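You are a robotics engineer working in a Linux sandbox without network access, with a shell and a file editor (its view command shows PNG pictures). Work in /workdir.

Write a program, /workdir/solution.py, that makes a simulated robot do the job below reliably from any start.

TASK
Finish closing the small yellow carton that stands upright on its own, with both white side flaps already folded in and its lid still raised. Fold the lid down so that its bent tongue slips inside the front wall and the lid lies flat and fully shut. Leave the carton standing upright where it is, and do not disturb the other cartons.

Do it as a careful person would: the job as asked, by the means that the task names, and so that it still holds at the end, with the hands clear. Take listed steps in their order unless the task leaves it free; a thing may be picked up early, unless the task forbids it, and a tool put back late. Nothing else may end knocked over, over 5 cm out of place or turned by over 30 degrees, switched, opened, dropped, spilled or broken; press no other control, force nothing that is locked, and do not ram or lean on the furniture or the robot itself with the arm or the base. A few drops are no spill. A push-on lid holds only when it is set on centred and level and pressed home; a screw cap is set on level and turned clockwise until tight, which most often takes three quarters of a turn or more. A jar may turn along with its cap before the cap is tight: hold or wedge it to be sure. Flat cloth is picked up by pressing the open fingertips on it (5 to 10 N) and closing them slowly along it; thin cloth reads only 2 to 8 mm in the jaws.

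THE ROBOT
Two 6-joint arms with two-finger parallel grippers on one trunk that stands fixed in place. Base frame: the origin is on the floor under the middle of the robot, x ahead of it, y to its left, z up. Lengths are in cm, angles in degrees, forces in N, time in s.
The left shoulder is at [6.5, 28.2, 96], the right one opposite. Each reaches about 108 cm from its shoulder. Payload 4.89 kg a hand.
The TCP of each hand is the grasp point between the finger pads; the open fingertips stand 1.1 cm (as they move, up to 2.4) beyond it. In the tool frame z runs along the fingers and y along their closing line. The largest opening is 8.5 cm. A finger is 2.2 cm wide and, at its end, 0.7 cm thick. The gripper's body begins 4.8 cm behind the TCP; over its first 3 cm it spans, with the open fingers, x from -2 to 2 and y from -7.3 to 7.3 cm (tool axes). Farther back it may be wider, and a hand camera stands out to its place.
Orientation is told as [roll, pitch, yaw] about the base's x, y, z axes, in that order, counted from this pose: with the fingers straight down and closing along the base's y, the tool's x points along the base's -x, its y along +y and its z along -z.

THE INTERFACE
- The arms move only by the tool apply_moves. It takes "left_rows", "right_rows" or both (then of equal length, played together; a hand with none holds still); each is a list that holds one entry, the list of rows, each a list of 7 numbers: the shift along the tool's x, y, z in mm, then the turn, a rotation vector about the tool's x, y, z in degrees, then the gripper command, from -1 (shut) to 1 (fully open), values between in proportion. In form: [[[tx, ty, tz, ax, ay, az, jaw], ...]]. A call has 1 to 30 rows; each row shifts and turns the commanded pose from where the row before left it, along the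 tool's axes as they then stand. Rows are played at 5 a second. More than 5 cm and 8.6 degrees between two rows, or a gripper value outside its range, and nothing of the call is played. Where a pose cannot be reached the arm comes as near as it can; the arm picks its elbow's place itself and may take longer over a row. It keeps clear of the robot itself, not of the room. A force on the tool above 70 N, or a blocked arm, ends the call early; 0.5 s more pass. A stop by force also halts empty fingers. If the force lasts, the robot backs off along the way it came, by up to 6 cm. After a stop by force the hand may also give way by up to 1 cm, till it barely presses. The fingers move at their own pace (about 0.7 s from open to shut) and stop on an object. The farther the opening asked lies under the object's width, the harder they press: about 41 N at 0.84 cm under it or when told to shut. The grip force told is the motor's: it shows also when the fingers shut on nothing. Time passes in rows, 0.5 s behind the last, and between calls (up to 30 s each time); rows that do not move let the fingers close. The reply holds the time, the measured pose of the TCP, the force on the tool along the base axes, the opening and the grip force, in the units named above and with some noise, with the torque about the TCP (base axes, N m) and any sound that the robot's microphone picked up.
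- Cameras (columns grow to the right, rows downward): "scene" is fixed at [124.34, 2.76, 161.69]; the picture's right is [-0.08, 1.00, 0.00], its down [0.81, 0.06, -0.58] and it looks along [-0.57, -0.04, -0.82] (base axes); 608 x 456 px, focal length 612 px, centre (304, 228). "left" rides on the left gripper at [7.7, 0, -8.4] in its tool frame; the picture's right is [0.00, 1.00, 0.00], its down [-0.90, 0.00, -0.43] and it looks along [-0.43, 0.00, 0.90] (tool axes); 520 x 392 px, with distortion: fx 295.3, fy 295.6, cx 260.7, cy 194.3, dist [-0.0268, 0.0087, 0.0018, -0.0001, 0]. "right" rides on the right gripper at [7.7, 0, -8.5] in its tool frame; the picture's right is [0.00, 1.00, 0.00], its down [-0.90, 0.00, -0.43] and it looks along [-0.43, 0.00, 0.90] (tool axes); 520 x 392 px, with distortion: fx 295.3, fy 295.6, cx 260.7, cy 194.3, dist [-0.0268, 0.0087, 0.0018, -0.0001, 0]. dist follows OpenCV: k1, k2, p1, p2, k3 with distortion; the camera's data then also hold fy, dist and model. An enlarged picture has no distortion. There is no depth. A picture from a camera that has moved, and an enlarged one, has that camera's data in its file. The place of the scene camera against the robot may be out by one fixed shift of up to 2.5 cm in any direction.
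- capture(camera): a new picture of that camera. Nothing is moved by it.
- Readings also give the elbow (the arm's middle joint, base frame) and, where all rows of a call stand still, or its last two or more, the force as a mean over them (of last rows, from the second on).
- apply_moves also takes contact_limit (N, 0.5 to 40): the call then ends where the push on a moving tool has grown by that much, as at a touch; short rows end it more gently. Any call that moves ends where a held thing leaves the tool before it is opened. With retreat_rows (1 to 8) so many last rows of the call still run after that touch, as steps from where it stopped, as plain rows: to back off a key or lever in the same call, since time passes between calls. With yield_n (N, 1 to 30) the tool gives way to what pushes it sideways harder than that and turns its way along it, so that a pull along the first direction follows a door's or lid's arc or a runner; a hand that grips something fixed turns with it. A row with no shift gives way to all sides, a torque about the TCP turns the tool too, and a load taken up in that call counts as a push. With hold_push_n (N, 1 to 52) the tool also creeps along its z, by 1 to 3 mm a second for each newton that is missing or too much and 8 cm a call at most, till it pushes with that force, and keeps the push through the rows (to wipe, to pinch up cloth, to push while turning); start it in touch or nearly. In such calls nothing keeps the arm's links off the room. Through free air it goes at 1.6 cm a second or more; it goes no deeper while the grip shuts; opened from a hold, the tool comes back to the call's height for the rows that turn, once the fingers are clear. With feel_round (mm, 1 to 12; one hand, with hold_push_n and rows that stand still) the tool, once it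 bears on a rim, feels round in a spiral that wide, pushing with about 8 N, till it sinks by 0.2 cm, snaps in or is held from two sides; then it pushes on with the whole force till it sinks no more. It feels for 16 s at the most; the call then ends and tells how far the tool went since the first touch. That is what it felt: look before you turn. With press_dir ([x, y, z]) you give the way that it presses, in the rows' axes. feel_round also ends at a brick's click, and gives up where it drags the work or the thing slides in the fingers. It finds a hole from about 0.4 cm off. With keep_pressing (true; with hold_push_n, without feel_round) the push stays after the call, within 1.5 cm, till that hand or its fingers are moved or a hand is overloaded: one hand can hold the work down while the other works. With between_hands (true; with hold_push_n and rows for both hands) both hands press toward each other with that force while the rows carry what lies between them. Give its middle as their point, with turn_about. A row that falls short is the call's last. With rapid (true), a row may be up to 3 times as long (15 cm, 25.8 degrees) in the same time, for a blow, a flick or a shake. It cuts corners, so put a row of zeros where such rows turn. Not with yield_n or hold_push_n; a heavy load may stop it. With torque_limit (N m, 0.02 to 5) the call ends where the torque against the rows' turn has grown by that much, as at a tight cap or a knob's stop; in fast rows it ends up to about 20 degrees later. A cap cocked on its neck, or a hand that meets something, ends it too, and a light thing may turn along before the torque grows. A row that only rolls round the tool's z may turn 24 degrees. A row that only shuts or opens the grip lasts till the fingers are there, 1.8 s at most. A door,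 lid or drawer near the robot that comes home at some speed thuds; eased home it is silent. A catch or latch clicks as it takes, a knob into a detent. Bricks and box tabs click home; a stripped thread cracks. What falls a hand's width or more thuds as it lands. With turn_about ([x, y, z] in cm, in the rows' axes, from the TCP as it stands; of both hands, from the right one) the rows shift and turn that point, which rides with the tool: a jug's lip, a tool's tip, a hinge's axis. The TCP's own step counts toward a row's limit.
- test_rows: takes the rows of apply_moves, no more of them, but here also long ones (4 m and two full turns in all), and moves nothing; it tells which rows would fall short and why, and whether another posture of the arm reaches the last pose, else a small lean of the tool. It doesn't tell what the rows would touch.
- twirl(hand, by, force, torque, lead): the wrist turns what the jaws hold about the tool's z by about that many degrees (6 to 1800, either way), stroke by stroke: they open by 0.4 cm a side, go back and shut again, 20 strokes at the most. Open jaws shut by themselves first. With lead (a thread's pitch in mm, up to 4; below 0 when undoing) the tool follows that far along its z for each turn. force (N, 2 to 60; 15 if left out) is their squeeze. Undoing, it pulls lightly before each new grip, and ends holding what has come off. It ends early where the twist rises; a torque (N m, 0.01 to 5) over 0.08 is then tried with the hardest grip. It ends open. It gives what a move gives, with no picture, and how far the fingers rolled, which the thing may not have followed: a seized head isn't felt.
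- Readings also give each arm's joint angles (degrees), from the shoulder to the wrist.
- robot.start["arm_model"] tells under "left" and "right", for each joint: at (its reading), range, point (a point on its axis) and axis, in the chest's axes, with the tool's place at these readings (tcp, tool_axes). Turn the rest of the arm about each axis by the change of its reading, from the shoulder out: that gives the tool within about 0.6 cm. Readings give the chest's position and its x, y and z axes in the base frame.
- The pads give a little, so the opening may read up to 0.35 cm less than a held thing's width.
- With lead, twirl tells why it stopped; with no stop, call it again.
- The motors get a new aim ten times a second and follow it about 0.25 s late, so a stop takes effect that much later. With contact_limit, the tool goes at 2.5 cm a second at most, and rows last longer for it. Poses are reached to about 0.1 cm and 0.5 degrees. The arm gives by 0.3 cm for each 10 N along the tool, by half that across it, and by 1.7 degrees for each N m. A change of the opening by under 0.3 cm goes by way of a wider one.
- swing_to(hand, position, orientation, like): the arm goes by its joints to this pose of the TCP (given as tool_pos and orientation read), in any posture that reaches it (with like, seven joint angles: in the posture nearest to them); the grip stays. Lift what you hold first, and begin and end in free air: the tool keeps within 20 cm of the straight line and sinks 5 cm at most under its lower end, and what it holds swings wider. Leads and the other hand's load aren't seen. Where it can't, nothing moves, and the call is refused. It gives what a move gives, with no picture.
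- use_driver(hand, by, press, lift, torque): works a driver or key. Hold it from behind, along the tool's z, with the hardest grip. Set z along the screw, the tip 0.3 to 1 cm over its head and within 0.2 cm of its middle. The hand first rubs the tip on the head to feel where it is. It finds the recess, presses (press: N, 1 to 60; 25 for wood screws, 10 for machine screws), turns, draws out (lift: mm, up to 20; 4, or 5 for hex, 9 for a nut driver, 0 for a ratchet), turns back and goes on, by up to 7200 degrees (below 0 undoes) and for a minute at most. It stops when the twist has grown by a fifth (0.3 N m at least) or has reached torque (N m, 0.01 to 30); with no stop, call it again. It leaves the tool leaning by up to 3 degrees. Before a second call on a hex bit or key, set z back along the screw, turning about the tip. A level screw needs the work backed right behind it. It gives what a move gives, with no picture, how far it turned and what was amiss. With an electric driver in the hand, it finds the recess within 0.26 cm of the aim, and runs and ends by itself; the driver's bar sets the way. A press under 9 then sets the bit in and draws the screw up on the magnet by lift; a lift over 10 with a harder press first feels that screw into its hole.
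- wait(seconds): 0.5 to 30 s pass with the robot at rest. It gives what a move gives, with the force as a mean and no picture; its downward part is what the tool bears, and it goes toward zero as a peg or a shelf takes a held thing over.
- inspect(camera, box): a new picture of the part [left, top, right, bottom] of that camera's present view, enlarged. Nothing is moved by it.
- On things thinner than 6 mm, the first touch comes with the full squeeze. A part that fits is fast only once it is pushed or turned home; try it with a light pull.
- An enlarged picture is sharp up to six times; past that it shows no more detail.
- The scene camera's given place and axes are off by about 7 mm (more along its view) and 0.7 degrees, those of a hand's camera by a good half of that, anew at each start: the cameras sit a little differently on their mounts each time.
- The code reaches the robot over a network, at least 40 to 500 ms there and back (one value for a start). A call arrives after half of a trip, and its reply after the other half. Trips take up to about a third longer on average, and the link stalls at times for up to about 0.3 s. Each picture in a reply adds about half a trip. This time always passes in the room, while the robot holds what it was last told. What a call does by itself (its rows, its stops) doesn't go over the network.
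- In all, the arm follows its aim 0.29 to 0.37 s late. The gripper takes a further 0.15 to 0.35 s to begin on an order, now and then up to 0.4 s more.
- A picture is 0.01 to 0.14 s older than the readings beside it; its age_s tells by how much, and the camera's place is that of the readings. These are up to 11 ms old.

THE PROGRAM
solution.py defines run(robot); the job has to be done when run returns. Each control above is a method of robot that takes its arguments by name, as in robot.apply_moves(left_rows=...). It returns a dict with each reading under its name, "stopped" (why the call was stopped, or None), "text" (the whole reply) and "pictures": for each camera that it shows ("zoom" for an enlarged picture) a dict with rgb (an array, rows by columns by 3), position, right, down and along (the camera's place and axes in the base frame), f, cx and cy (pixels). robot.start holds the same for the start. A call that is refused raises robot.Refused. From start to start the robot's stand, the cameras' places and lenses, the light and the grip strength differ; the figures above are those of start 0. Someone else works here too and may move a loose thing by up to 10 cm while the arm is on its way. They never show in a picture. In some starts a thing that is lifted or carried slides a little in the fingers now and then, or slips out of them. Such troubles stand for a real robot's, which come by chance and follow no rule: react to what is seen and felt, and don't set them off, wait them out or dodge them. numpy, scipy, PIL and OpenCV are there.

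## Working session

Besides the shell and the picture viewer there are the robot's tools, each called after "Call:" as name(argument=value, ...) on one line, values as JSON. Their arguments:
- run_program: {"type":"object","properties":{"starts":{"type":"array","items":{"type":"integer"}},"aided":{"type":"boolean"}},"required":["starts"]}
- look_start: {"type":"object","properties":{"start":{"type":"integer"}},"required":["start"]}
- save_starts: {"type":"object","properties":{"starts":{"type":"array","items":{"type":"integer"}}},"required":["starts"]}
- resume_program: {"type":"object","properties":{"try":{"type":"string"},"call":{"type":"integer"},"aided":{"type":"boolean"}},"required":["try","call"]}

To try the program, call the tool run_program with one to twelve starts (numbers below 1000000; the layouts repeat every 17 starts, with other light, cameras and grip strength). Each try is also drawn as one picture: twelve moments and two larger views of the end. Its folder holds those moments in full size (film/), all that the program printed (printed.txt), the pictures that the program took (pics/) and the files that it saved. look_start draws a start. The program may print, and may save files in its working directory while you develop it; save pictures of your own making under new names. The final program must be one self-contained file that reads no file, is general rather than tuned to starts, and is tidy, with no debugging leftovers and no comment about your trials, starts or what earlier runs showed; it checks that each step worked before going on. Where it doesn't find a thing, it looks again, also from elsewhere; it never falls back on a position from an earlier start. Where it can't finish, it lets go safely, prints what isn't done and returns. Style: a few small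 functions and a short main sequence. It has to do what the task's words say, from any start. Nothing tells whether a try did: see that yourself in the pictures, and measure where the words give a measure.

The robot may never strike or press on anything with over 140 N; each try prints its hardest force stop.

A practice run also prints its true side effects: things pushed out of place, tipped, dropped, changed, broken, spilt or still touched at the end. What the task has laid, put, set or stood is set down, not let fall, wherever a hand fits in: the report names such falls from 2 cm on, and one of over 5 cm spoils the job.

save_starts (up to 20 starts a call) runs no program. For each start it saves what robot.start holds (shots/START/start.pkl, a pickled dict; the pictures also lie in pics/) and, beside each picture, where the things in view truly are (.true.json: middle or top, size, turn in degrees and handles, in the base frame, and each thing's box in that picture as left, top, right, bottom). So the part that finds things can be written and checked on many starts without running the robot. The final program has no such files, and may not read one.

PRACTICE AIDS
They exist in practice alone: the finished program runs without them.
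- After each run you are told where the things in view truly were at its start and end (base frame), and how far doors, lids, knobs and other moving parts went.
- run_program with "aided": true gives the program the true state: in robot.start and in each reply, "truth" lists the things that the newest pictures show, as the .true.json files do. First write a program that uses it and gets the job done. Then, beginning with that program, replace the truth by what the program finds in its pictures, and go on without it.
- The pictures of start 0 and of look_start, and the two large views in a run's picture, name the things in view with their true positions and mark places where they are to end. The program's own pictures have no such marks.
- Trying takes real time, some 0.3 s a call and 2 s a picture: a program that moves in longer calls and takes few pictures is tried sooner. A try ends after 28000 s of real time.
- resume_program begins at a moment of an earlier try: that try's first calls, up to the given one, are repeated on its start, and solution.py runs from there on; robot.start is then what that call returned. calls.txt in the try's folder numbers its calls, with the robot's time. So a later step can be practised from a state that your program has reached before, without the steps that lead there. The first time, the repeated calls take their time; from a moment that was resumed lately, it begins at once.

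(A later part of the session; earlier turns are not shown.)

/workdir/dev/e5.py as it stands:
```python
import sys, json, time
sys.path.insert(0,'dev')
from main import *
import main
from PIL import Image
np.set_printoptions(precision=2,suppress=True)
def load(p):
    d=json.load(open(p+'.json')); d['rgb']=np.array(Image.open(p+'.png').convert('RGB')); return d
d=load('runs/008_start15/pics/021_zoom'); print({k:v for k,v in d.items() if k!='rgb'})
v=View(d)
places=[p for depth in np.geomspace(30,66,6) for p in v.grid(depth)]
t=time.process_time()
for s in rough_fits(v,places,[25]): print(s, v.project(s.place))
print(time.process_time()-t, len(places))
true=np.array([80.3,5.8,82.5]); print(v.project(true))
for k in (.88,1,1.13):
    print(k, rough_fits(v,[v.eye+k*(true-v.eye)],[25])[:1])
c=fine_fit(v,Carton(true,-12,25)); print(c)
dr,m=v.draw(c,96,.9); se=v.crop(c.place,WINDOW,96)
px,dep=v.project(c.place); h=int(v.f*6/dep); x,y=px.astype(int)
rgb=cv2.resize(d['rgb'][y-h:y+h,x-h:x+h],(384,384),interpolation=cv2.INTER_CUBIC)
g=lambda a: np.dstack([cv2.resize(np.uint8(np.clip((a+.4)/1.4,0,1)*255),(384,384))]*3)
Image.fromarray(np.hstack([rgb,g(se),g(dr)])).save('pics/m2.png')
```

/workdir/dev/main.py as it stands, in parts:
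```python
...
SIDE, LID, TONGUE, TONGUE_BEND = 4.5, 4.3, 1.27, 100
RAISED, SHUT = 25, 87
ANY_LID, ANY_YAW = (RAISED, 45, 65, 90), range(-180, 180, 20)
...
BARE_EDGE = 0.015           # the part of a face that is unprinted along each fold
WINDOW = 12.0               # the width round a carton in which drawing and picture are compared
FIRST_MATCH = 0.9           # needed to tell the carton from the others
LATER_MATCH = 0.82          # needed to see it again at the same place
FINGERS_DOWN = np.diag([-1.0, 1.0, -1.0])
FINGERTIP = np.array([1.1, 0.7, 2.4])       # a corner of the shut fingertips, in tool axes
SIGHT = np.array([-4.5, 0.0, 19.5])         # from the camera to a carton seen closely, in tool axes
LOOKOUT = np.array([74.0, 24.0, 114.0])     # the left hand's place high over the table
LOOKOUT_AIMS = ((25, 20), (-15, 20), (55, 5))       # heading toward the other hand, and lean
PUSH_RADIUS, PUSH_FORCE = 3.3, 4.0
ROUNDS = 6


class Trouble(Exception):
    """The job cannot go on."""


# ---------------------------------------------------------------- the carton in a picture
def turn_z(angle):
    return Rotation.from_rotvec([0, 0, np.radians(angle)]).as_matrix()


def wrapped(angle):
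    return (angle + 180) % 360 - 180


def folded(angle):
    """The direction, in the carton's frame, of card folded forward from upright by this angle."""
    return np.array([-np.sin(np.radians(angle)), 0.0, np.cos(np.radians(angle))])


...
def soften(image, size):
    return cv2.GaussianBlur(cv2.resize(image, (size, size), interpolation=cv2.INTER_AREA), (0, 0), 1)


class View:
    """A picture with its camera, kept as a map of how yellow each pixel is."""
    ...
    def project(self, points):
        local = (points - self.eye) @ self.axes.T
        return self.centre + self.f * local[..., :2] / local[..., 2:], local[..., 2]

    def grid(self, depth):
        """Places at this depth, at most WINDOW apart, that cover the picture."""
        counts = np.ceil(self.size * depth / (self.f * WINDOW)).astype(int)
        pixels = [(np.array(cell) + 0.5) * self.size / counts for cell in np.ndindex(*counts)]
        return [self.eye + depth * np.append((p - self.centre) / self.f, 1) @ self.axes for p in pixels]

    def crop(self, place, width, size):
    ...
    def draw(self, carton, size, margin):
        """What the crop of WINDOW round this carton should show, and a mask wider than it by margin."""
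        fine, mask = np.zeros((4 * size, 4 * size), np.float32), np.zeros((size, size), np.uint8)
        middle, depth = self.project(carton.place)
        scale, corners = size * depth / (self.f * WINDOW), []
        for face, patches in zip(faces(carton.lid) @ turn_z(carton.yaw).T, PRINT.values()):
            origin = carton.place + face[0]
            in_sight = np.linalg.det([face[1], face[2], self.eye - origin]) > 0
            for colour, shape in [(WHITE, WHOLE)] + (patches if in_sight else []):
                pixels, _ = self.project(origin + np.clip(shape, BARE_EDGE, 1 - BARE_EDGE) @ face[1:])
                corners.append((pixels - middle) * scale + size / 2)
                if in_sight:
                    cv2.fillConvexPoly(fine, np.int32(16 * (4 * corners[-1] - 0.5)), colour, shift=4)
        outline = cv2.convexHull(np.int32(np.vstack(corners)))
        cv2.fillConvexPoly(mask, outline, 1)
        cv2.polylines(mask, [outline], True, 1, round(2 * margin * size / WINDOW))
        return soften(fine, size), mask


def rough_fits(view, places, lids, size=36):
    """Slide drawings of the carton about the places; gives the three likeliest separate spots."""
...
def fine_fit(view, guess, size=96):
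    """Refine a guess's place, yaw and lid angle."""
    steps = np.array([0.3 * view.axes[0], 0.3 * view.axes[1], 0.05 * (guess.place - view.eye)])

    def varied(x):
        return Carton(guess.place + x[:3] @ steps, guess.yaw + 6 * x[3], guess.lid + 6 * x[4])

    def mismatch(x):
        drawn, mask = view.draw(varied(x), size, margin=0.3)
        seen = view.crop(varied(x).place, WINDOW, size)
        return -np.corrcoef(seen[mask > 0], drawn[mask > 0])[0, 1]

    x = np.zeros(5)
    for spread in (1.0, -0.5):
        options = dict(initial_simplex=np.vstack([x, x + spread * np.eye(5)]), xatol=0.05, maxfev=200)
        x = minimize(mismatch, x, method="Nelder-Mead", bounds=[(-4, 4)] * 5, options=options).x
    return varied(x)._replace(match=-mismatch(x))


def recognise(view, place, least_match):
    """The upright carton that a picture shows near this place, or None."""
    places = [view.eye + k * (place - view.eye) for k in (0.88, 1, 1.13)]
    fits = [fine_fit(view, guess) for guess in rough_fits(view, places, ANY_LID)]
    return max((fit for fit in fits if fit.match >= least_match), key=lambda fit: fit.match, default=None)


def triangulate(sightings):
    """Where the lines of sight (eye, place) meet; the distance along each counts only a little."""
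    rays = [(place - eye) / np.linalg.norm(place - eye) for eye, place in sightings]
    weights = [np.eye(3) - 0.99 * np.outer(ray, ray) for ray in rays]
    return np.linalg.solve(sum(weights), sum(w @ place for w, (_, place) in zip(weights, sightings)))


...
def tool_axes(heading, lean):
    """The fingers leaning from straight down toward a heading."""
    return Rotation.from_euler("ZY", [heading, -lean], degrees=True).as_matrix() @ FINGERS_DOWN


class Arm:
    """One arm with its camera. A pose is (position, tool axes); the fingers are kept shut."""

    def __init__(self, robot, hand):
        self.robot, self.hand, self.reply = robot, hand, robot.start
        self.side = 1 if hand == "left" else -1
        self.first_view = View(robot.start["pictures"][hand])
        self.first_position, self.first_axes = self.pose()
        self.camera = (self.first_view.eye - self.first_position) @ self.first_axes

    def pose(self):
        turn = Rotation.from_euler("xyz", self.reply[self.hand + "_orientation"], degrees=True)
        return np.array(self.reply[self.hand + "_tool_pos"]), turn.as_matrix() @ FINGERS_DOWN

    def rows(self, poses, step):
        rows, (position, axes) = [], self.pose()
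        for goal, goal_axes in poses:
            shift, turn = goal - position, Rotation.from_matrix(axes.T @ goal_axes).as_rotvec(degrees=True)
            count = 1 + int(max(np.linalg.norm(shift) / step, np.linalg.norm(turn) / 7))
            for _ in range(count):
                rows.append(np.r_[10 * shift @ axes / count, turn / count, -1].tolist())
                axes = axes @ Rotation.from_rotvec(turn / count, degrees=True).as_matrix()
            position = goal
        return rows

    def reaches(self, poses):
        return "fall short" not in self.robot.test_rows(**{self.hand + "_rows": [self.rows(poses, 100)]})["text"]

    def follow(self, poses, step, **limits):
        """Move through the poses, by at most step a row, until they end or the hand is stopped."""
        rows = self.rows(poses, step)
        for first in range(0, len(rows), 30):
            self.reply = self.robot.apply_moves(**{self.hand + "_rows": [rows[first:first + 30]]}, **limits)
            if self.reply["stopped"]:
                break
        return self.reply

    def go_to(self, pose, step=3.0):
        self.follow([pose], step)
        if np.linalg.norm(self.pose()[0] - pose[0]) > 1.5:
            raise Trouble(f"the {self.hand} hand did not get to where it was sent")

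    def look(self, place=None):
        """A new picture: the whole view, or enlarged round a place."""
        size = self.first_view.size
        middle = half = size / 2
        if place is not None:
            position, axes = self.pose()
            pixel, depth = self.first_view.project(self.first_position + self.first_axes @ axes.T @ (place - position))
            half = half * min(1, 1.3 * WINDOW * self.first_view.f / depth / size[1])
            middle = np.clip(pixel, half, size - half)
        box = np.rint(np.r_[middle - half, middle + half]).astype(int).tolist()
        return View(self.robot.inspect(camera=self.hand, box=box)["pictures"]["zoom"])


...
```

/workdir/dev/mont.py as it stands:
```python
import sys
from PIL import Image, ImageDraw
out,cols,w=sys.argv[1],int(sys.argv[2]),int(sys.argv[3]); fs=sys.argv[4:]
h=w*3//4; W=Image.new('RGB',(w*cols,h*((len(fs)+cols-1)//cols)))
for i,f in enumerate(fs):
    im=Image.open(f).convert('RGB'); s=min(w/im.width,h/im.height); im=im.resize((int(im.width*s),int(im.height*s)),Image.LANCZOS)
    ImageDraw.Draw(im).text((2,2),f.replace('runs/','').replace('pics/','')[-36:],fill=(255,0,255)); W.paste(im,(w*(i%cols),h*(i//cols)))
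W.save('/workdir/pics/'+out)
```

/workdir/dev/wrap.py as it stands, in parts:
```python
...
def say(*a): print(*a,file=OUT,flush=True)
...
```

```bash
cd /workdir && python3 - <<'EOF'
s=open('dev/main_v1.py').read()
def rep(a,b):
    global s
    assert s.count(a)==1,a
    s=s.replace(a,b)
rep('''LOOKOUT = np.array([74.0, 24.0, 114.0])     # the left hand's place high over the table
LOOKOUT_AIMS = ((25, 20), (-15, 20), (55, 5))       # heading toward the other hand, and lean
PUSH_RADIUS, PUSH_FORCE = 3.3, 4.0
ROUNDS = 6
''','''PUSH_RADIUS, PUSH_FORCE = 3.3, 4.0
ROUNDS = 6

# For the left hand, and mirrored for the right: place, heading and lean high over the table,
# and the step aside for a second look, which gets a lamp's reflection off the glossy card.
LOOKOUTS = (((74, 24, 114), -25, 20), ((82, 18, 110), -50, 5), ((70, 24, 114), 15, 15))
SIDESTEP = (0, 10, 3)
''')
rep('''    return max((fit for fit in fits if fit.match >= least_match), key=lambda fit: fit.match, default=None)
''','''    good = [fit for fit in fits if fit.match >= least_match]
    return max(good, key=lambda fit: fit.match, default=None)
''')
rep('''        pixels = [(np.array(cell) + 0.5) * self.size / counts for cell in np.ndindex(*counts)]
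        return [self.eye + depth * np.append((p - self.centre) / self.f, 1) @ self.axes for p in pixels]
''','''        pixels = (np.array(list(np.ndindex(*counts))) + 0.5) * self.size / counts
        rays = np.column_stack([(pixels - self.centre) / self.f, np.ones(len(pixels))])
        return self.eye + depth * rays @ self.axes
''')
rep('''        """What the crop of WINDOW round this carton should show, and a mask wider than it by margin."""
''','''        """What the crop round this carton should show, and a mask wider than it by margin."""
''')
rep('''                pixels, _ = self.project(origin + np.clip(shape, BARE_EDGE, 1 - BARE_EDGE) @ face[1:])
                corners.append((pixels - middle) * scale + size / 2)
                if in_sight:
                    cv2.fillConvexPoly(fine, np.int32(16 * (4 * corners[-1] - 0.5)), colour, shift=4)
''','''                points = origin + np.clip(shape, BARE_EDGE, 1 - BARE_EDGE) @ face[1:]
                pixels = (self.project(points)[0] - middle) * scale + size / 2
                corners.append(pixels)
                if in_sight:
                    cv2.fillConvexPoly(fine, np.int32(16 * (4 * pixels - 0.5)), colour, shift=4)
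''')
rep('''        options = dict(initial_simplex=np.vstack([x, x + spread * np.eye(5)]), xatol=0.05, maxfev=200)
        x = minimize(mismatch, x, method="Nelder-Mead", bounds=[(-4, 4)] * 5, options=options).x
''','''        simplex = np.vstack([x, x + spread * np.eye(5)])
        x = minimize(mismatch, x, method="Nelder-Mead", bounds=[(-4, 4)] * 5,
                     options=dict(initial_simplex=simplex, xatol=0.05, maxfev=200)).x
''')
rep('''def triangulate(sightings):
    """Where the lines of sight (eye, place) meet; the distance along each counts only a little."""
    rays = [(place - eye) / np.linalg.norm(place - eye) for eye, place in sightings]
    weights = [np.eye(3) - 0.99 * np.outer(ray, ray) for ray in rays]
    return np.linalg.solve(sum(weights), sum(w @ place for w, (_, place) in zip(weights, sightings)))
''','''def triangulate(eyes, places):
    """Where the lines of sight meet; the distance along each counts only a little."""
    rays = [(place - eye) / np.linalg.norm(place - eye) for eye, place in zip(eyes, places)]
    weights = [np.eye(3) - 0.99 * np.outer(ray, ray) for ray in rays]
    return np.linalg.solve(sum(weights), sum(map(np.dot, weights, places)))
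''')
i=s.index('class Arm:')
s=s[:i]+'''class Arm:
    """One arm with its camera. A pose is (position, tool axes); the fingers are kept shut."""

    def __init__(self, robot, hand):
        self.robot, self.hand, self.reply = robot, hand, robot.start
        self.side = 1 if hand == "left" else -1
        self.mirror = np.array([1, self.side, 1])
        self.first_view = View(robot.start["pictures"][hand])
        self.first_position, self.first_axes = self.pose()
        self.camera = (self.first_view.eye - self.first_position) @ self.first_axes

    def pose(self):
        turn = Rotation.from_euler("xyz", self.reply[self.hand + "_orientation"], degrees=True)
        return np.array(self.reply[self.hand + "_tool_pos"]), turn.as_matrix() @ FINGERS_DOWN

    def rows(self, poses, step):
        rows, (position, axes) = [], self.pose()
        for goal, goal_axes in poses:
            shift = goal - position
            turn = Rotation.from_matrix(axes.T @ goal_axes).as_rotvec(degrees=True)
            count = 1 + int(max(np.linalg.norm(shift) / step, np.linalg.norm(turn) / 7))
            for _ in range(count):
                rows.append(np.r_[10 * shift @ axes / count, turn / count, -1].tolist())
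                axes = axes @ Rotation.from_rotvec(turn / count, degrees=True).as_matrix()
            position = goal
        return rows

    def reaches(self, poses):
        reply = self.robot.test_rows(**{self.hand + "_rows": [self.rows(poses, step=100)]})
        return "fall short" not in reply["text"]

    def follow(self, poses, step, **limits):
        """Move through the poses, by at most step a row, until they end or the hand is stopped."""
        rows = self.rows(poses, step)
        for first in range(0, len(rows), 30):
            batch = {self.hand + "_rows": [rows[first:first + 30]]}
            self.reply = self.robot.apply_moves(**batch, **limits)
            if self.reply["stopped"]:
                break
        return self.reply

    def go_to(self, pose, step=3.0):
        self.follow([pose], step)
        if np.linalg.norm(self.pose()[0] - pose[0]) > 1.5:
            raise Trouble(f"the {self.hand} hand did not get to where it was sent")

    def look(self, place=None):
        """A new picture: the whole view, or enlarged round a place."""
        first, (position, axes) = self.first_view, self.pose()
        middle = half = first.size / 2
        if place is not None:
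            from_tool = (place - position) @ axes
            pixel, depth = first.project(self.first_position + self.first_axes @ from_tool)
            half = half * min(1, 1.3 * WINDOW * first.f / depth / first.size[1])
            middle = np.clip(pixel, half, first.size - half)
        box = np.rint(np.r_[middle - half, middle + half]).astype(int).tolist()
        return View(self.robot.inspect(camera=self.hand, box=box)["pictures"]["zoom"])


# ---------------------------------------------------------------- the job

def lookout(arm, number=0):
    place, heading, lean = LOOKOUTS[number]
    return arm.mirror * place, tool_axes(arm.side * heading, lean)


def facing(arm, carton, lean):
    """Tool axes that face the carton's front wall as squarely as suits this arm."""
    easiest = -20 * arm.side
    return tool_axes(easiest + np.clip(wrapped(carton.yaw - easiest), -30, 30), lean)


def viewpoints(arm, carton, lean):
    """Poses for a close look: straight at the carton, and from a step aside."""
    axes = facing(arm, carton, lean)
    position = carton.place - axes @ (SIGHT + arm.camera)
    return [(position, axes), (position + arm.mirror * SIDESTEP, axes)]


def stroke(arm, carton, lean):
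    """Poses that take the fingertips down behind the lid, round its hinge and on to the rim."""
    axes, to_base = facing(arm, carton, lean), turn_z(carton.yaw)
    leading = np.clip(3 * (to_base @ folded(145)) @ axes, -1, 1)
    pushing_corner = axes @ (FINGERTIP * [*leading[:2], 1])
    centre = carton.place + to_base @ [SIDE / 2, 0, 0] - pushing_corner
    angles = np.linspace(min(carton.lid - RAISED, 0), 90, 22)
    arc = [centre + PUSH_RADIUS * to_base @ folded(angle) for angle in angles]
    return [(position, axes) for position in [arc[0] + [0, 0, 2.5], *arc, arc[-1] - [0, 0, 1]]]


def working_lean(arm, carton):
    """The least lean of the fingers at which the arm reaches the whole job with some to spare."""
    farther = carton._replace(place=carton.place + [1, 0, 0])
    for lean in (25, 35, 45, 55):
        path = stroke(arm, farther, lean)
        if arm.reaches([*viewpoints(arm, farther, lean), path[0], path[-1]]):
            return lean
    raise Trouble("the carton is out of reach")


def find_carton(arms, lids):
    """Search the table from one lookout after another, checking the likeliest spots enlarged."""
    for arm in arms:
        arm.go_to(lookout(arm))
    for number, arm in product(range(len(LOOKOUTS)), arms):
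        arm.go_to(lookout(arm, number))
        view = arm.look()
        places = np.vstack([view.grid(depth) for depth in np.geomspace(30, 66, 6)])
        for spot in rough_fits(view, places, lids):
            carton = recognise(arm.look(spot.place), spot.place, FIRST_MATCH)
            if carton and min(abs(carton.lid - lid) for lid in lids) < 20:
                return carton
    raise Trouble("the upright carton was not found")


def look_closely(arm, carton, lean, tolerance):
    """The carton as seen now from near by, and the camera's place; None if it is not there."""
    for pose in viewpoints(arm, carton, lean):
        arm.go_to(pose)
        view = arm.look(carton.place)
        seen = recognise(view, carton.place, LATER_MATCH)
        if (seen and np.linalg.norm(seen.place - carton.place) < tolerance
                and abs(wrapped(seen.yaw - carton.yaw)) < 20):
            return seen, view.eye
    return None, None


def measure(arm, carton, lean):
    """Fix the carton's place from a low and a steep view; None if it has been moved meanwhile."""
    low, low_eye = look_closely(arm, carton, min(lean + 22, 62), tolerance=4)
    if not low:
        return None
    steep, steep_eye = look_closely(arm, low, lean, tolerance=1.5)
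    if not steep:
        return None
    return steep._replace(place=triangulate([low_eye, steep_eye], [low.place, steep.place]))


def fold_lid(arm, carton, lean):
    """Fold the lid until it bears on the rim, then lift off. Tells whether the tongue clicked."""
    above, behind, *arc = stroke(arm, carton, lean)
    arm.go_to(above, step=2.0)
    if not arm.follow([behind], step=0.5, contact_limit=PUSH_FORCE)["stopped"]:
        arm.follow(arc, step=0.3, contact_limit=PUSH_FORCE)
    clicked = "click" in arm.reply["text"]
    arm.go_to(above, step=1.0)
    return clicked


def shut_carton(arms):
    """Find, measure, fold and look until the lid is seen flat. Tells whether the tongue clicked."""
    carton, lids, clicked = None, [RAISED], False
    for _ in range(ROUNDS):
        if not carton:
            carton = find_carton(arms, lids)
            arm = max(arms, key=lambda each: each.side * carton.place[1])
        if carton.lid >= SHUT:
            return clicked
        lean = working_lean(arm, carton)
        carton = measure(arm, carton, lean)
        if carton:
            clicked |= fold_lid(arm, carton, lean)
            carton, _ = look_closely(arm, carton, lean, tolerance=3)
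            lids = ANY_LID
    raise Trouble("the lid was not seen lying flat")


def withdraw(arm):
    """Lift the hand clear and take it back over the front of the table."""
    position, axes = arm.pose()
    arm.follow([(position + [0, 0, 3], axes), lookout(arm)], step=3.0)


def run(robot):
    arms = [Arm(robot, "left"), Arm(robot, "right")]
    try:
        clicked = shut_carton(arms)
        print("The lid lies flat;", "its tongue clicked home." if clicked else "no click was heard.")
    except (Trouble, robot.Refused) as trouble:
        print(f"Closing the carton is not done: {trouble}.")
    for arm in arms:
        try:
            withdraw(arm)
        except robot.Refused as refusal:
            print(f"The {arm.hand} hand is not drawn back: {refusal}.")
'''
open('dev/main.py','w').write(s)
EOF
awk 'length>100{print FILENAME": "FNR": "length}' dev/main.py; python3 -m pyflakes dev/main.py 2>&1 | head; python3 dev/e5.py | cut -c1-150
```

```text
dev/main.py: 82: 101
dev/main.py: 375: 101
python3.13: No module named pyflakes
{'position': [64.84, 28.24, 119.3], 'right': [0.4259, 0.9048, -0.0013], 'down': [0.635, -0.2979, 0.7128], 'along': [0.6445, -0.3044, -0.7014], 'f': 28
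Carton(place=array([119.23,  16.43,  94.03]), yaw=160, lid=25, match=0.8450027108192444) (array([324.6 , 297.76]), array(56.37))
Carton(place=array([121.05, -12.56,  94.56]), yaw=40, lid=25, match=0.8047823309898376) (array([203.86, 327.25]), array(66.))
Carton(place=array([ 98.57, -52.09,  91.05]), yaw=20, lid=25, match=0.786666750907898) (array([  5.57, 305.38]), array(66.))
7.223386615000001 270
(array([167.86, 129.18]), array(42.61))
0.88 [Carton(place=array([79.01,  8.6 , 87.39]), yaw=0, lid=25, match=0.7399734854698181)]
1 [Carton(place=array([80.8 ,  6.3 , 82.74]), yaw=0, lid=25, match=0.7593066692352295)]
1.13 [Carton(place=array([82.59,  3.49, 77.72]), yaw=0, lid=25, match=0.6978102922439575)]
Carton(place=array([80.88,  5.9 , 82.49]), yaw=np.float64(-10.883666613556407), lid=np.float64(24.474222755900094), match=np.float64(0.782769041335712
```

```bash
cd /workdir && python3 - <<'EOF'
s=open('dev/main.py').read()
def rep(a,b):
    global s
    assert s.count(a)==1,a
    s=s.replace(a,b)
rep('''    return cv2.GaussianBlur(cv2.resize(image, (size, size), interpolation=cv2.INTER_AREA), (0, 0), 1)
''','''    small = cv2.resize(image, (size, size), interpolation=cv2.INTER_AREA)
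    return cv2.GaussianBlur(small, (0, 0), 1)
''')
rep('''        clicked = shut_carton(arms)
        print("The lid lies flat;", "its tongue clicked home." if clicked else "no click was heard.")
''','''        heard = "heard" if shut_carton(arms) else "not heard"
        print(f"The lid lies flat; its tongue was {heard} to click home.")
''')
rep('''    angles = np.linspace(min(carton.lid - RAISED, 0), 90, 22)
''','''    angles = np.linspace(min(carton.lid, RAISED) - RUN_UP, 90, 22)
''')
rep('''PUSH_RADIUS, PUSH_FORCE = 3.3, 4.0
''','''PUSH_RADIUS, PUSH_FORCE = 3.3, 4.0
RUN_UP = 25                                 # how far behind the lid the fingertips' arc begins
''')
open('dev/main.py','w').write(s)
EOF
cat > dev/p_side.py <<'EOF'
def prelude(robot):
    global recognise, lookout
    real=recognise; n=[]; lo=lookout; num=[0]
    def lookout(arm,number=0):
        num[0]=(number,arm.hand); return lo(arm,number)
    def recognise(view,place,m):
        c=real(view,place,m)
        if m==FIRST_MATCH:
            say('  lookout',num[0])
            if c: prelude.keep=c
            return prelude.keep if num[0]==(2,'right') else None
        n.append(1)
        return None if len(n)%2 else c
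EOF
cat dev/main.py dev/wrap.py dev/p_side.py > solution.py
```

```text
(no output)
```

Call:
run_program(starts=[20,24,28], aided=true)

```text
start 20: the program ran to its end; ended at 101 s after 49 calls; force stops 0; side effects: none; picture: runs/009_start20/film.png
truly, at the start (base frame, cm): carton lid middle [93.2, 0.0, 84.5], turned to 25.0 degrees (shut 90.0, open 0.0); lid tuck middle [91.9, 0.0, 86.0], turned to 100.0 degrees (shut 90.0, open 0.0); far-side dust flap middle [92.1, 1.1, 82.3], turned to 90.0 degrees (shut 90.0, open 0.0); far-side dust flap middle [98.3, 21.8, 80.1], turned to 0.2 degrees (shut 90.0, open 0.0); label-side dust flap middle [91.9, -1.1, 82.3], turned to 90.0 degrees (shut 90.0, open 0.0); open carton middle [99.6, 18.2, 80.2], turned -15.0 degrees; open carton middle [92.0, 0.0, 80.2], turned -90.0 degrees; carton lid middle [100.7, 22.5, 78.1], turned to -0.2 degrees (shut 90.0, open 0.0); label-side dust flap middle [102.4, 20.7, 80.4], turned to 2.9 degrees (shut 90.0, open 0.0)
truly, at the end (base frame, cm): carton lid middle [91.8, 0.0, 82.4], turned to 90.0 degrees (shut 90.0, open 0.0); top tuck middle [91.2, -27.9, 83.2], turned to 0.0 degrees (shut 90.0, open 0.0); top lid middle [93.7, -26.9, 82.8], turned to -8.0 degrees (shut 90.0, open 0.0); top far-side dust flap middle [94.0, -24.4, 80.4], turned to 10.0 degrees (shut 90.0, open 0.0); carton panel middle [97.8, -25.2, 82.5], turned to 86.0 degrees (shut 0.0, open 90.0); rubber band middle [81.4, -39.2, 78.1], turned 22.0 degrees; top tuck middle [88.5, -36.5, 78.8], turned to 0.0 degrees (shut 90.0, open 0.0); top tuck middle [88.4, -36.4, 78.6], turned to 0.0 degrees (shut 90.0, open 0.0); top tuck middle [88.4, -36.2, 78.4], turned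 to 0.0 degrees (shut 90.0, open 0.0); top tuck middle [88.5, -36.1, 78.3], turned to 0.0 degrees (shut 90.0, open 0.0); top tuck middle [88.5, -35.9, 78.1], turned to 0.0 degrees (shut 90.0, open 0.0); top far-side dust flap middle [92.6, -32.4, 78.8], turned to 0.0 degrees (shut 90.0, open 0.0); carton panel middle [96.9, -23.0, 80.3], turned to 86.0 degrees (shut 0.0, open 90.0); top lid middle [91.2, -36.7, 78.8], turned to 0.0 degrees (shut 90.0, open 0.0); far-side dust flap middle [98.3, 21.8, 80.1], turned to 0.2 degrees (shut 90.0, open 0.0); carton panel middle [95.8, -32.4, 78.8], turned to -0.0 degrees (shut 0.0, open 90.0)
truly, parts that move: carton lid turns from 90 (shut) to 0 (open) degrees: 25 at the start, 25 to 25 on the way, 25 at the end; lid tuck turns from 90 (shut) to 0 (open) degrees: 100 at the start, 100 to 100 on the way, 100 at the end; far-side dust flap turns from 90 (shut) to 0 (open) degrees: 90 at the start, 90 to 90 on the way, 90 at the end; far-side dust flap turns from 90 (shut) to 0 (open) degrees: 0.2 at the start, 0.2 to 0.2 on the way, 0.2 at the end; label-side dust flap turns from 90 (shut) to 0 (open) degrees: 90 at the start, 90 to 90 on the way, 90 at the end; carton lid turns from 90 (shut) to 0 (open) degrees: -0.2 at the start, -0.2 to -0.2 on the way, -0.2 at the end; label-side dust flap turns from 90 (shut) to 0 (open) degrees: 2.9 at the start, 2.9 to 2.9 on the way, 2.9 at the end; label-side dust flap turns from 90 (shut) to 0 (open) degrees: -2.3 at the start, -2.3 to -2.3 on the way, -2.3 at the end
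The lid lies flat; its tongue was heard to click home.

start 24: the program ran to its end; ended at 108 s after 49 calls; force stops 0; side effects: none; picture: runs/009_start24/film.png
truly, at the start (base frame, cm): carton lid middle [88.2, -5.0, 84.5], turned to 25.0 degrees (shut 90.0, open 0.0); top tuck middle [86.2, -32.9, 83.2], turned to 0.0 degrees (shut 90.0, open 0.0); lid tuck middle [86.9, -5.0, 86.0], turned to 100.0 degrees (shut 90.0, open 0.0)
truly, at the end (base frame, cm): carton lid middle [86.9, -5.0, 82.4], turned to 90.0 degrees (shut 90.0, open 0.0); top tuck middle [86.2, -32.9, 83.2], turned to 0.0 degrees (shut 90.0, open 0.0); top lid middle [88.7, -31.9, 82.8], turned to -8.0 degrees (shut 90.0, open 0.0); top far-side dust flap middle [89.0, -29.4, 80.4], turned to 10.0 degrees (shut 90.0, open 0.0); carton panel middle [92.8, -30.2, 82.5], turned to 86.0 degrees (shut 0.0, open 90.0); carton panel middle [91.9, -28.0, 80.3], turned to 86.0 degrees (shut 0.0, open 90.0); lid tuck middle [84.9, -5.0, 81.8], turned to 99.2 degrees (shut 90.0, open 0.0); far-side dust flap middle [93.3, 16.8, 80.1], turned to 0.2 degrees (shut 90.0, open 0.0); bottom far-side dust flap middle [95.0, -26.9, 80.2], turned to 5.0 degrees (shut 90.0, open 0.0); top far-side dust flap middle [87.6, -37.4, 78.8], turned to 0.0 degrees (shut 90.0, open 0.0); top tuck middle [83.4, -41.6, 78.8], turned to 0.0 degrees (shut 90.0, open 0.0); top tuck middle [83.4, -41.4, 78.6], turned to 0.0 degrees (shut 90.0, open 0.0); top tuck middle [83.4, -41.2, 78.4], turned to 0.0 degrees (shut 90.0, open 0.0); top tuck middle [83.5, -41.1, 78.3], turned to 0.0 degrees (shut 90.0, open 0.0); top tuck middle [83.5, -40.9, 78.1], turned to 0.0 degrees (shut 90.0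, open 0.0); lid tuck middle [98.9, -19.3, 82.0], turned to 0.0 degrees (shut 90.0, open 0.0)
truly, parts that move: carton lid turns from 90 (shut) to 0 (open) degrees: 25 at the start, 25 to 90 on the way, 90 at the end; top tuck turns from 90 (shut) to 0 (open) degrees: 0 at the start, 0 to 0 on the way, 0 at the end; lid tuck turns from 90 (shut) to 0 (open) degrees: 100 at the start, 100 to 100 on the way, 100 at the end; carton lid turns from 90 (shut) to 0 (open) degrees: 25 at the start, 25 to 25 on the way, 25 at the end; far-side dust flap turns from 90 (shut) to 0 (open) degrees: 0.2 at the start, 0.2 to 0.2 on the way, 0.2 at the end; label-side dust flap turns from 90 (shut) to 0 (open) degrees: 2.9 at the start, 2.9 to 2.9 on the way, 2.9 at the end; label-side dust flap turns from 90 (shut) to 0 (open) degrees: -2.3 at the start, -2.3 to -2.3 on the way, -2.3 at the end; lid tuck turns from 90 (shut) to 0 (open) degrees: 100 at the start, 100 to 100 on the way, 100 at the end
The lid lies flat; its tongue was heard to click home.

start 28: the program ran to its end; ended at 106 s after 49 calls; force stops 0; side effects: none; picture: runs/009_start28/film.png
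truly, at the start (base frame, cm): carton lid middle [88.2, 0.0, 84.5], turned to 25.0 degrees (shut 90.0, open 0.0); far-side dust flap middle [93.3, 21.8, 80.1], turned to 0.2 degrees (shut 90.0, open 0.0); top tuck middle [86.2, -27.9, 83.2], turned to 0.0 degrees (shut 90.0, open 0.0); rubber band middle [76.4, -39.2, 78.1], turned 22.0 degrees; open carton middle [94.6, 18.2, 80.2], turned -15.0 degrees; carton lid middle [95.7, 22.5, 78.1], turned to -0.2 degrees (shut 90.0, open 0.0); label-side dust flap middle [97.4, 20.7, 80.4], turned to 2.9 degrees (shut 90.0, open 0.0); top lid middle [88.7, -26.9, 82.8], turned to -8.0 degrees (shut 90.0, open 0.0); lid tuck middle [96.5, 25.1, 78.1], turned to -0.0 degrees (shut 90.0, open 0.0); top tuck middle [83.4, -36.6, 78.8], turned to 0.0 degrees (shut 90.0, open 0.0); lid tuck middle [86.9, 0.0, 86.0], turned to 100.0 degrees (shut 90.0, open 0.0); top tuck middle [83.4, -36.4, 78.6], turned to 0.0 degrees (shut 90.0, open 0.0); top tuck middle [83.4, -36.2, 78.4], turned to 0.0 degrees (shut 90.0, open 0.0); top tuck middle [83.5, -36.1, 78.3], turned to 0.0 degrees (shut 90.0, open 0.0); top tuck middle [83.5, -35.9, 78.1], turned to 0.0 degrees (shut 90.0, open 0.0); label-side dust flap middle [99.0, 17.3, 82.5], turned to -2.3 degrees (shut 90.0, open 0.0)
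truly, at the end (base frame, cm): carton lid middle [86.9, 0.0, 82.4], turned to 90.0 degrees (shut 90.0, open 0.0); top tuck middle [86.2, -27.9, 83.2], turned to 0.0 degrees (shut 90.0, open 0.0); top lid middle [88.7, -26.9, 82.8], turned to -8.0 degrees (shut 90.0, open 0.0); carton panel middle [92.8, -25.2, 82.5], turned to 86.0 degrees (shut 0.0, open 90.0); top far-side dust flap middle [89.0, -24.4, 80.4], turned to 10.0 degrees (shut 90.0, open 0.0); carton panel middle [91.9, -23.0, 80.3], turned to 86.0 degrees (shut 0.0, open 90.0); top tuck middle [83.4, -36.6, 78.8], turned to 0.0 degrees (shut 90.0, open 0.0); top tuck middle [83.4, -36.4, 78.6], turned to 0.0 degrees (shut 90.0, open 0.0); top far-side dust flap middle [87.6, -32.4, 78.8], turned to 0.0 degrees (shut 90.0, open 0.0); top tuck middle [83.4, -36.2, 78.4], turned to 0.0 degrees (shut 90.0, open 0.0); top tuck middle [83.5, -36.1, 78.3], turned to 0.0 degrees (shut 90.0, open 0.0); top tuck middle [83.5, -35.9, 78.1], turned to 0.0 degrees (shut 90.0, open 0.0); rubber band middle [76.4, -39.2, 78.1], turned 22.0 degrees; side panel middle [93.6, -27.2, 80.3], turned to 86.0 degrees (shut 0.0, open 90.0); far-side dust flap middle [93.3, 21.8, 80.1], turned to 0.2 degrees (shut 90.0, open 0.0); top lid middle [86.2, -36.7, 78.8], turned to 0.0 degrees (shut 90.0, open 0.0)
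truly, parts that move: carton lid turns from 90 (shut) to 0 (open) degrees: 25 at the start, 25 to 25 on the way, 25 at the end; far-side dust flap turns from 90 (shut) to 0 (open) degrees: 0.2 at the start, 0.2 to 90 on the way, 0.2 at the end; top tuck turns from 90 (shut) to 0 (open) degrees: 0 at the start, 0 to 0 on the way, 0 at the end; carton lid turns from 90 (shut) to 0 (open) degrees: -0.2 at the start, -0.2 to -0.2 on the way, -0.2 at the end; label-side dust flap turns from 90 (shut) to 0 (open) degrees: 2.9 at the start, 2.9 to 2.9 on the way, 2.9 at the end; top lid turns from 90 (shut) to 0 (open) degrees: -8 at the start, -8 to -8 on the way, -8 at the end; lid tuck turns from 90 (shut) to 0 (open) degrees: -0 at the start, -0 to -0 on the way, -0 at the end; top tuck turns from 90 (shut) to 0 (open) degrees: 0 at the start, 0 to 0 on the way, 0 at the end
The lid lies flat; its tongue was heard to click home.
```

```bash
cd /workdir && for r in runs/009_*; do echo == $r; grep -v "None" $r/dev.txt | uniq | cut -c1-150; done; python3 dev/mont.py m1.png 3 440 $(for r in runs/009_*; do ls $r/pics/*zoom.png | tail -6 | sed -n '2p;4p;6p'; done)
```

```text
== runs/009_start20
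rec d=58 [93.03 -0.19 80.97] yaw -0.4 lid 25.7 m 0.982 
  lookout (0, 'left')
rec d=58 [92.64  0.13 81.65] yaw -0.0 lid 25.0 m 0.987 
  lookout (0, 'right')
  lookout (1, 'left')
  lookout (1, 'right')
rec d=57 [92.81  0.15 80.47] yaw -0.6 lid 24.6 m 0.978 err [ 0.81  0.15 -2.03] -0.6
  lookout (2, 'left')
rec d=57 [92.93  0.28 81.19] yaw -0.1 lid 24.1 m 0.937 
  lookout (2, 'right')
  test every row is in reach
rec d=20 [93.41  0.25 81.85] yaw 0.0 lid 24.5 m 0.975 err [ 1.41  0.25 -0.65] 0.0
rec d=24 [93.41  0.09 81.73] yaw -0.3 lid 24.9 m 0.942 err [ 1.41  0.09 -0.77] -0.3
rec d=20 [93.14  0.24 81.18] yaw -0.5 lid 24.0 m 0.987 err [ 1.14  0.24 -1.32] -0.5
rec d=25 [92.96  0.14 81.3 ] yaw -0.2 lid 25.0 m 0.982 err [ 0.96  0.14 -1.2 ] -0.2
MEASURE left 25 [92.39  0.66 82.35] yaw -0.2 lid 25.0 m 0.982 err [ 0.39  0.66 -0.15]
  move 89.3 left [91.38, 0.66, 85.11] [-0.3, -25.3, 0.1] [-0.2, 0.3, 1.2] ['heard: click', 'stopped in row 24 (left hand): the force on the tool chang
rec d=20 [92.8   0.2  81.46] yaw 0.4 lid 91.5 m 0.978 err [ 1.    0.2  -1.04] -0.6
rec d=25 [92.75  0.14 81.33] yaw 0.2 lid 89.9 m 0.955 err [ 0.95  0.14 -1.17] -0.8
== runs/009_start24
rec d=61 [87.64 -5.24 81.42] yaw 1.3 lid 25.4 m 0.967 
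  lookout (0, 'left')
rec d=50 [87.68 -4.51 81.25] yaw -0.4 lid 25.0 m 0.976 
  lookout (0, 'right')
rec d=50 [87.5  -5.38 81.19] yaw 0.3 lid 25.5 m 0.950 
  lookout (1, 'left')
rec d=48 [87.32 -4.67 81.15] yaw -0.7 lid 25.3 m 0.966 err [ 0.32  0.33 -1.35] -0.7
  lookout (1, 'right')
rec d=53 [87.58 -5.21 81.32] yaw 1.1 lid 25.2 m 0.976 err [ 0.58 -0.21 -1.18] 1.1
  lookout (2, 'left')
rec d=55 [87.89 -4.77 81.15] yaw -0.0 lid 24.7 m 0.970 err [ 0.89  0.23 -1.35] -0.0
  lookout (2, 'right')
  test every row is in reach
rec d=20 [87.74 -5.09 81.88] yaw -0.1 lid 24.5 m 0.967 err [ 0.74 -0.09 -0.62] -0.1
rec d=24 [87.74 -4.9  81.93] yaw 0.6 lid 25.1 m 0.926 err [ 0.74  0.1  -0.57] 0.6
rec d=20 [87.54 -5.11 81.57] yaw -0.5 lid 24.7 m 0.975 err [ 0.54 -0.11 -0.93] -0.5
rec d=25 [87.59 -4.8  81.47] yaw -0.1 lid 24.5 m 0.965 err [ 0.59  0.2  -1.03] -0.1
MEASURE right 25 [87.13 -5.23 82.3 ] yaw -0.1 lid 24.5 m 0.965 err [ 0.13 -0.23 -0.2 ]
  move 95.5 right [86.12, -5.29, 85.14] [0.1, -24.8, -0.3] [0.0, 0.8, 0.6] ['heard: click', 'stopped in row 24 (right hand): the force on the tool cha
rec d=20 [87.31 -5.15 81.63] yaw -1.1 lid 90.8 m 0.974 err [ 0.41 -0.15 -0.87] -1.1
rec d=25 [87.33 -4.95 81.72] yaw -0.9 lid 92.6 m 0.984 err [ 0.43  0.05 -0.78] -0.9
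== runs/009_start28
rec d=51 [87.26 -0.87 82.29] yaw 0.1 lid 25.4 m 0.976 
  lookout (0, 'left')
rec d=37 [86.58  0.06 83.59] yaw 0.8 lid 27.6 m 0.967 
  lookout (0, 'left')
rec d=51 [88.24  0.32 81.32] yaw 0.2 lid 25.1 m 0.969 
  lookout (0, 'right')
rec d=42 [87.07 -0.83 82.22] yaw -1.0 lid 25.4 m 0.959 
  lookout (1, 'left')
rec d=49 [87.92  0.5  80.9 ] yaw 0.6 lid 25.0 m 0.966 
  lookout (1, 'right')
rec d=59 [87.55 -0.82 82.08] yaw -0.2 lid 25.0 m 0.976 
  lookout (2, 'left')
rec d=36 [86.78 -0.17 83.34] yaw 0.1 lid 27.3 m 0.967 
  lookout (2, 'left')
rec d=50 [88.25 -0.19 81.05] yaw -0.3 lid 24.9 m 0.985 
  lookout (2, 'right')
  test every row is in reach
rec d=20 [88.37 -0.48 81.92] yaw -0.3 lid 22.3 m 0.970 err [ 1.37 -0.48 -0.58] -0.3
rec d=24 [88.21 -0.22 82.09] yaw 0.7 lid 24.7 m 0.933 err [ 1.21 -0.22 -0.41] 0.7
rec d=20 [87.99 -0.46 81.57] yaw 0.1 lid 24.5 m 0.991 err [ 0.99 -0.46 -0.93] 0.1
rec d=25 [88.02 -0.15 81.59] yaw -0.1 lid 25.0 m 0.980 err [ 1.02 -0.15 -0.91] -0.1
MEASURE right 25 [87.51 -0.62 82.51] yaw -0.1 lid 25.0 m 0.980 err [ 0.51 -0.62  0.01]
  move 93.6 right [86.37, -0.53, 85.1] [0.0, -25.1, 0.0] [-0.3, 0.1, 0.5] ['heard: click', 'stopped in row 24 (right hand): the force on the tool chan
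rec d=20 [87.76 -0.48 81.67] yaw -0.8 lid 89.4 m 0.984 err [ 0.86 -0.48 -0.83] -0.8
rec d=25 [87.84 -0.25 81.66] yaw -0.1 lid 92.1 m 0.985 err [ 0.94 -0.25 -0.84] -0.1
```

View /workdir/pics/m1.png

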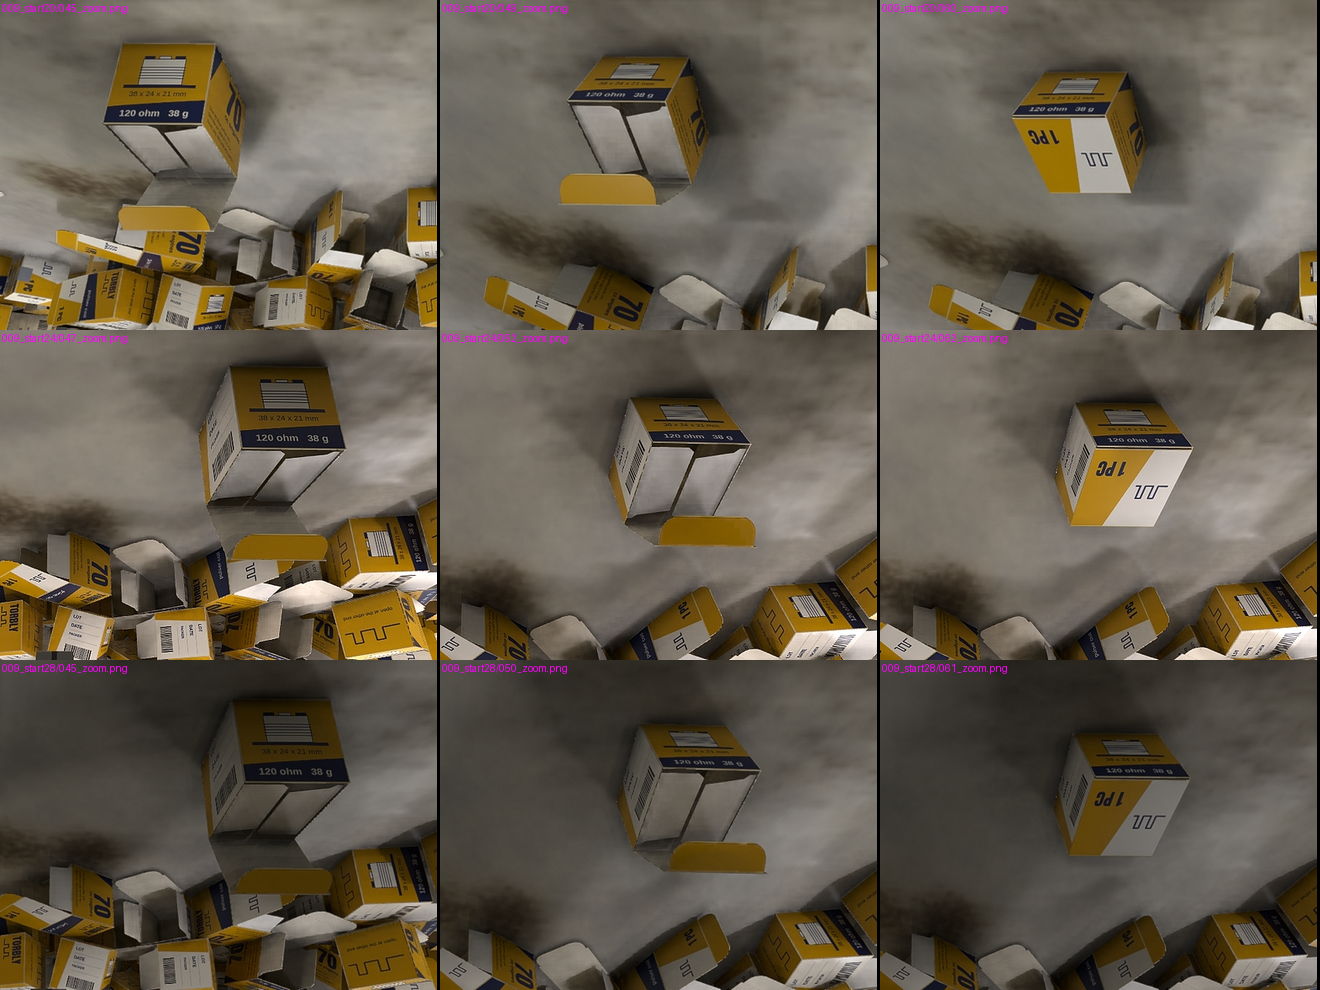

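```bash
cd /workdir && python3 dev/mont.py m1.png 4 380 $(ls runs/009_start20/pics/*zoom.png | sed -n '9,16p')
```

```text
(no output)
```

View /workdir/pics/m1.png

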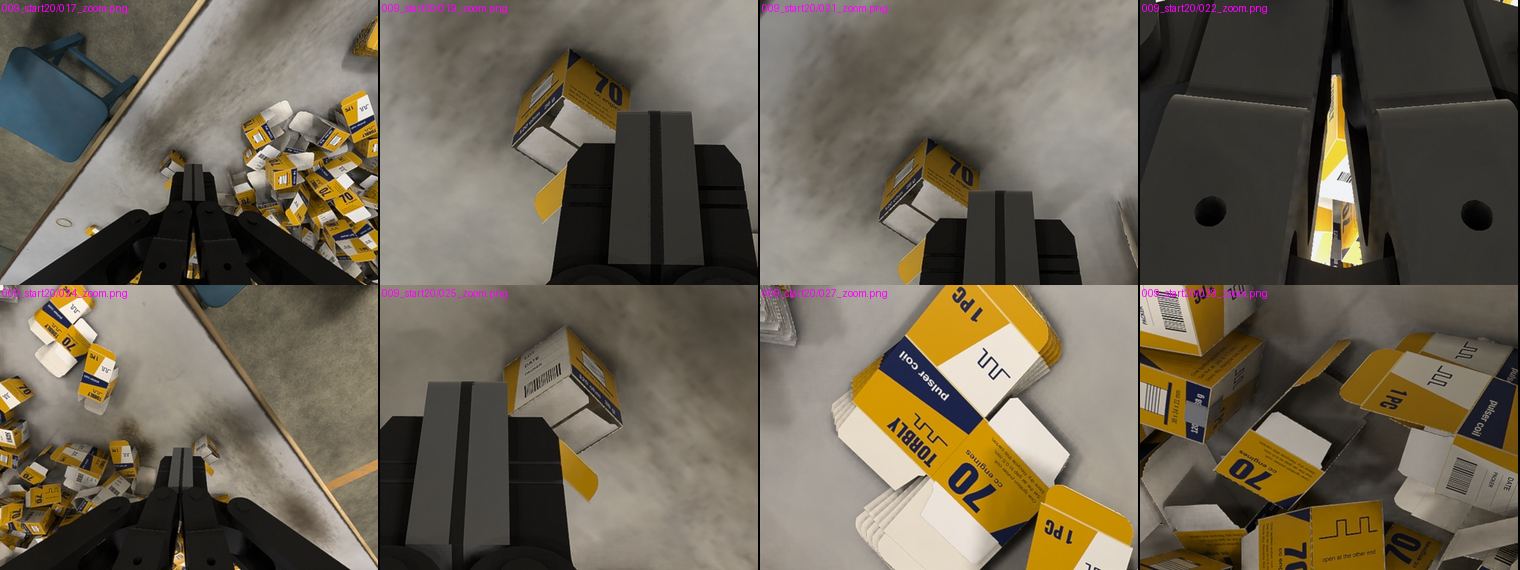

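```bash
cd /workdir && sed -i 's/((82, 18, 110), -50, 5)/((82, 18, 110), -50, 20)/' dev/main.py && cp dev/main.py solution.py && python3 -c "import solution" && grep -n "LOOKOUTS =" solution.py && grep -nE "truth|open\(|pickle" solution.py; wc -l solution.py
```

```text
50:LOOKOUTS = (((74, 24, 114), -25, 20), ((82, 18, 110), -50, 20), ((70, 24, 114), 15, 15))
384 solution.py
```

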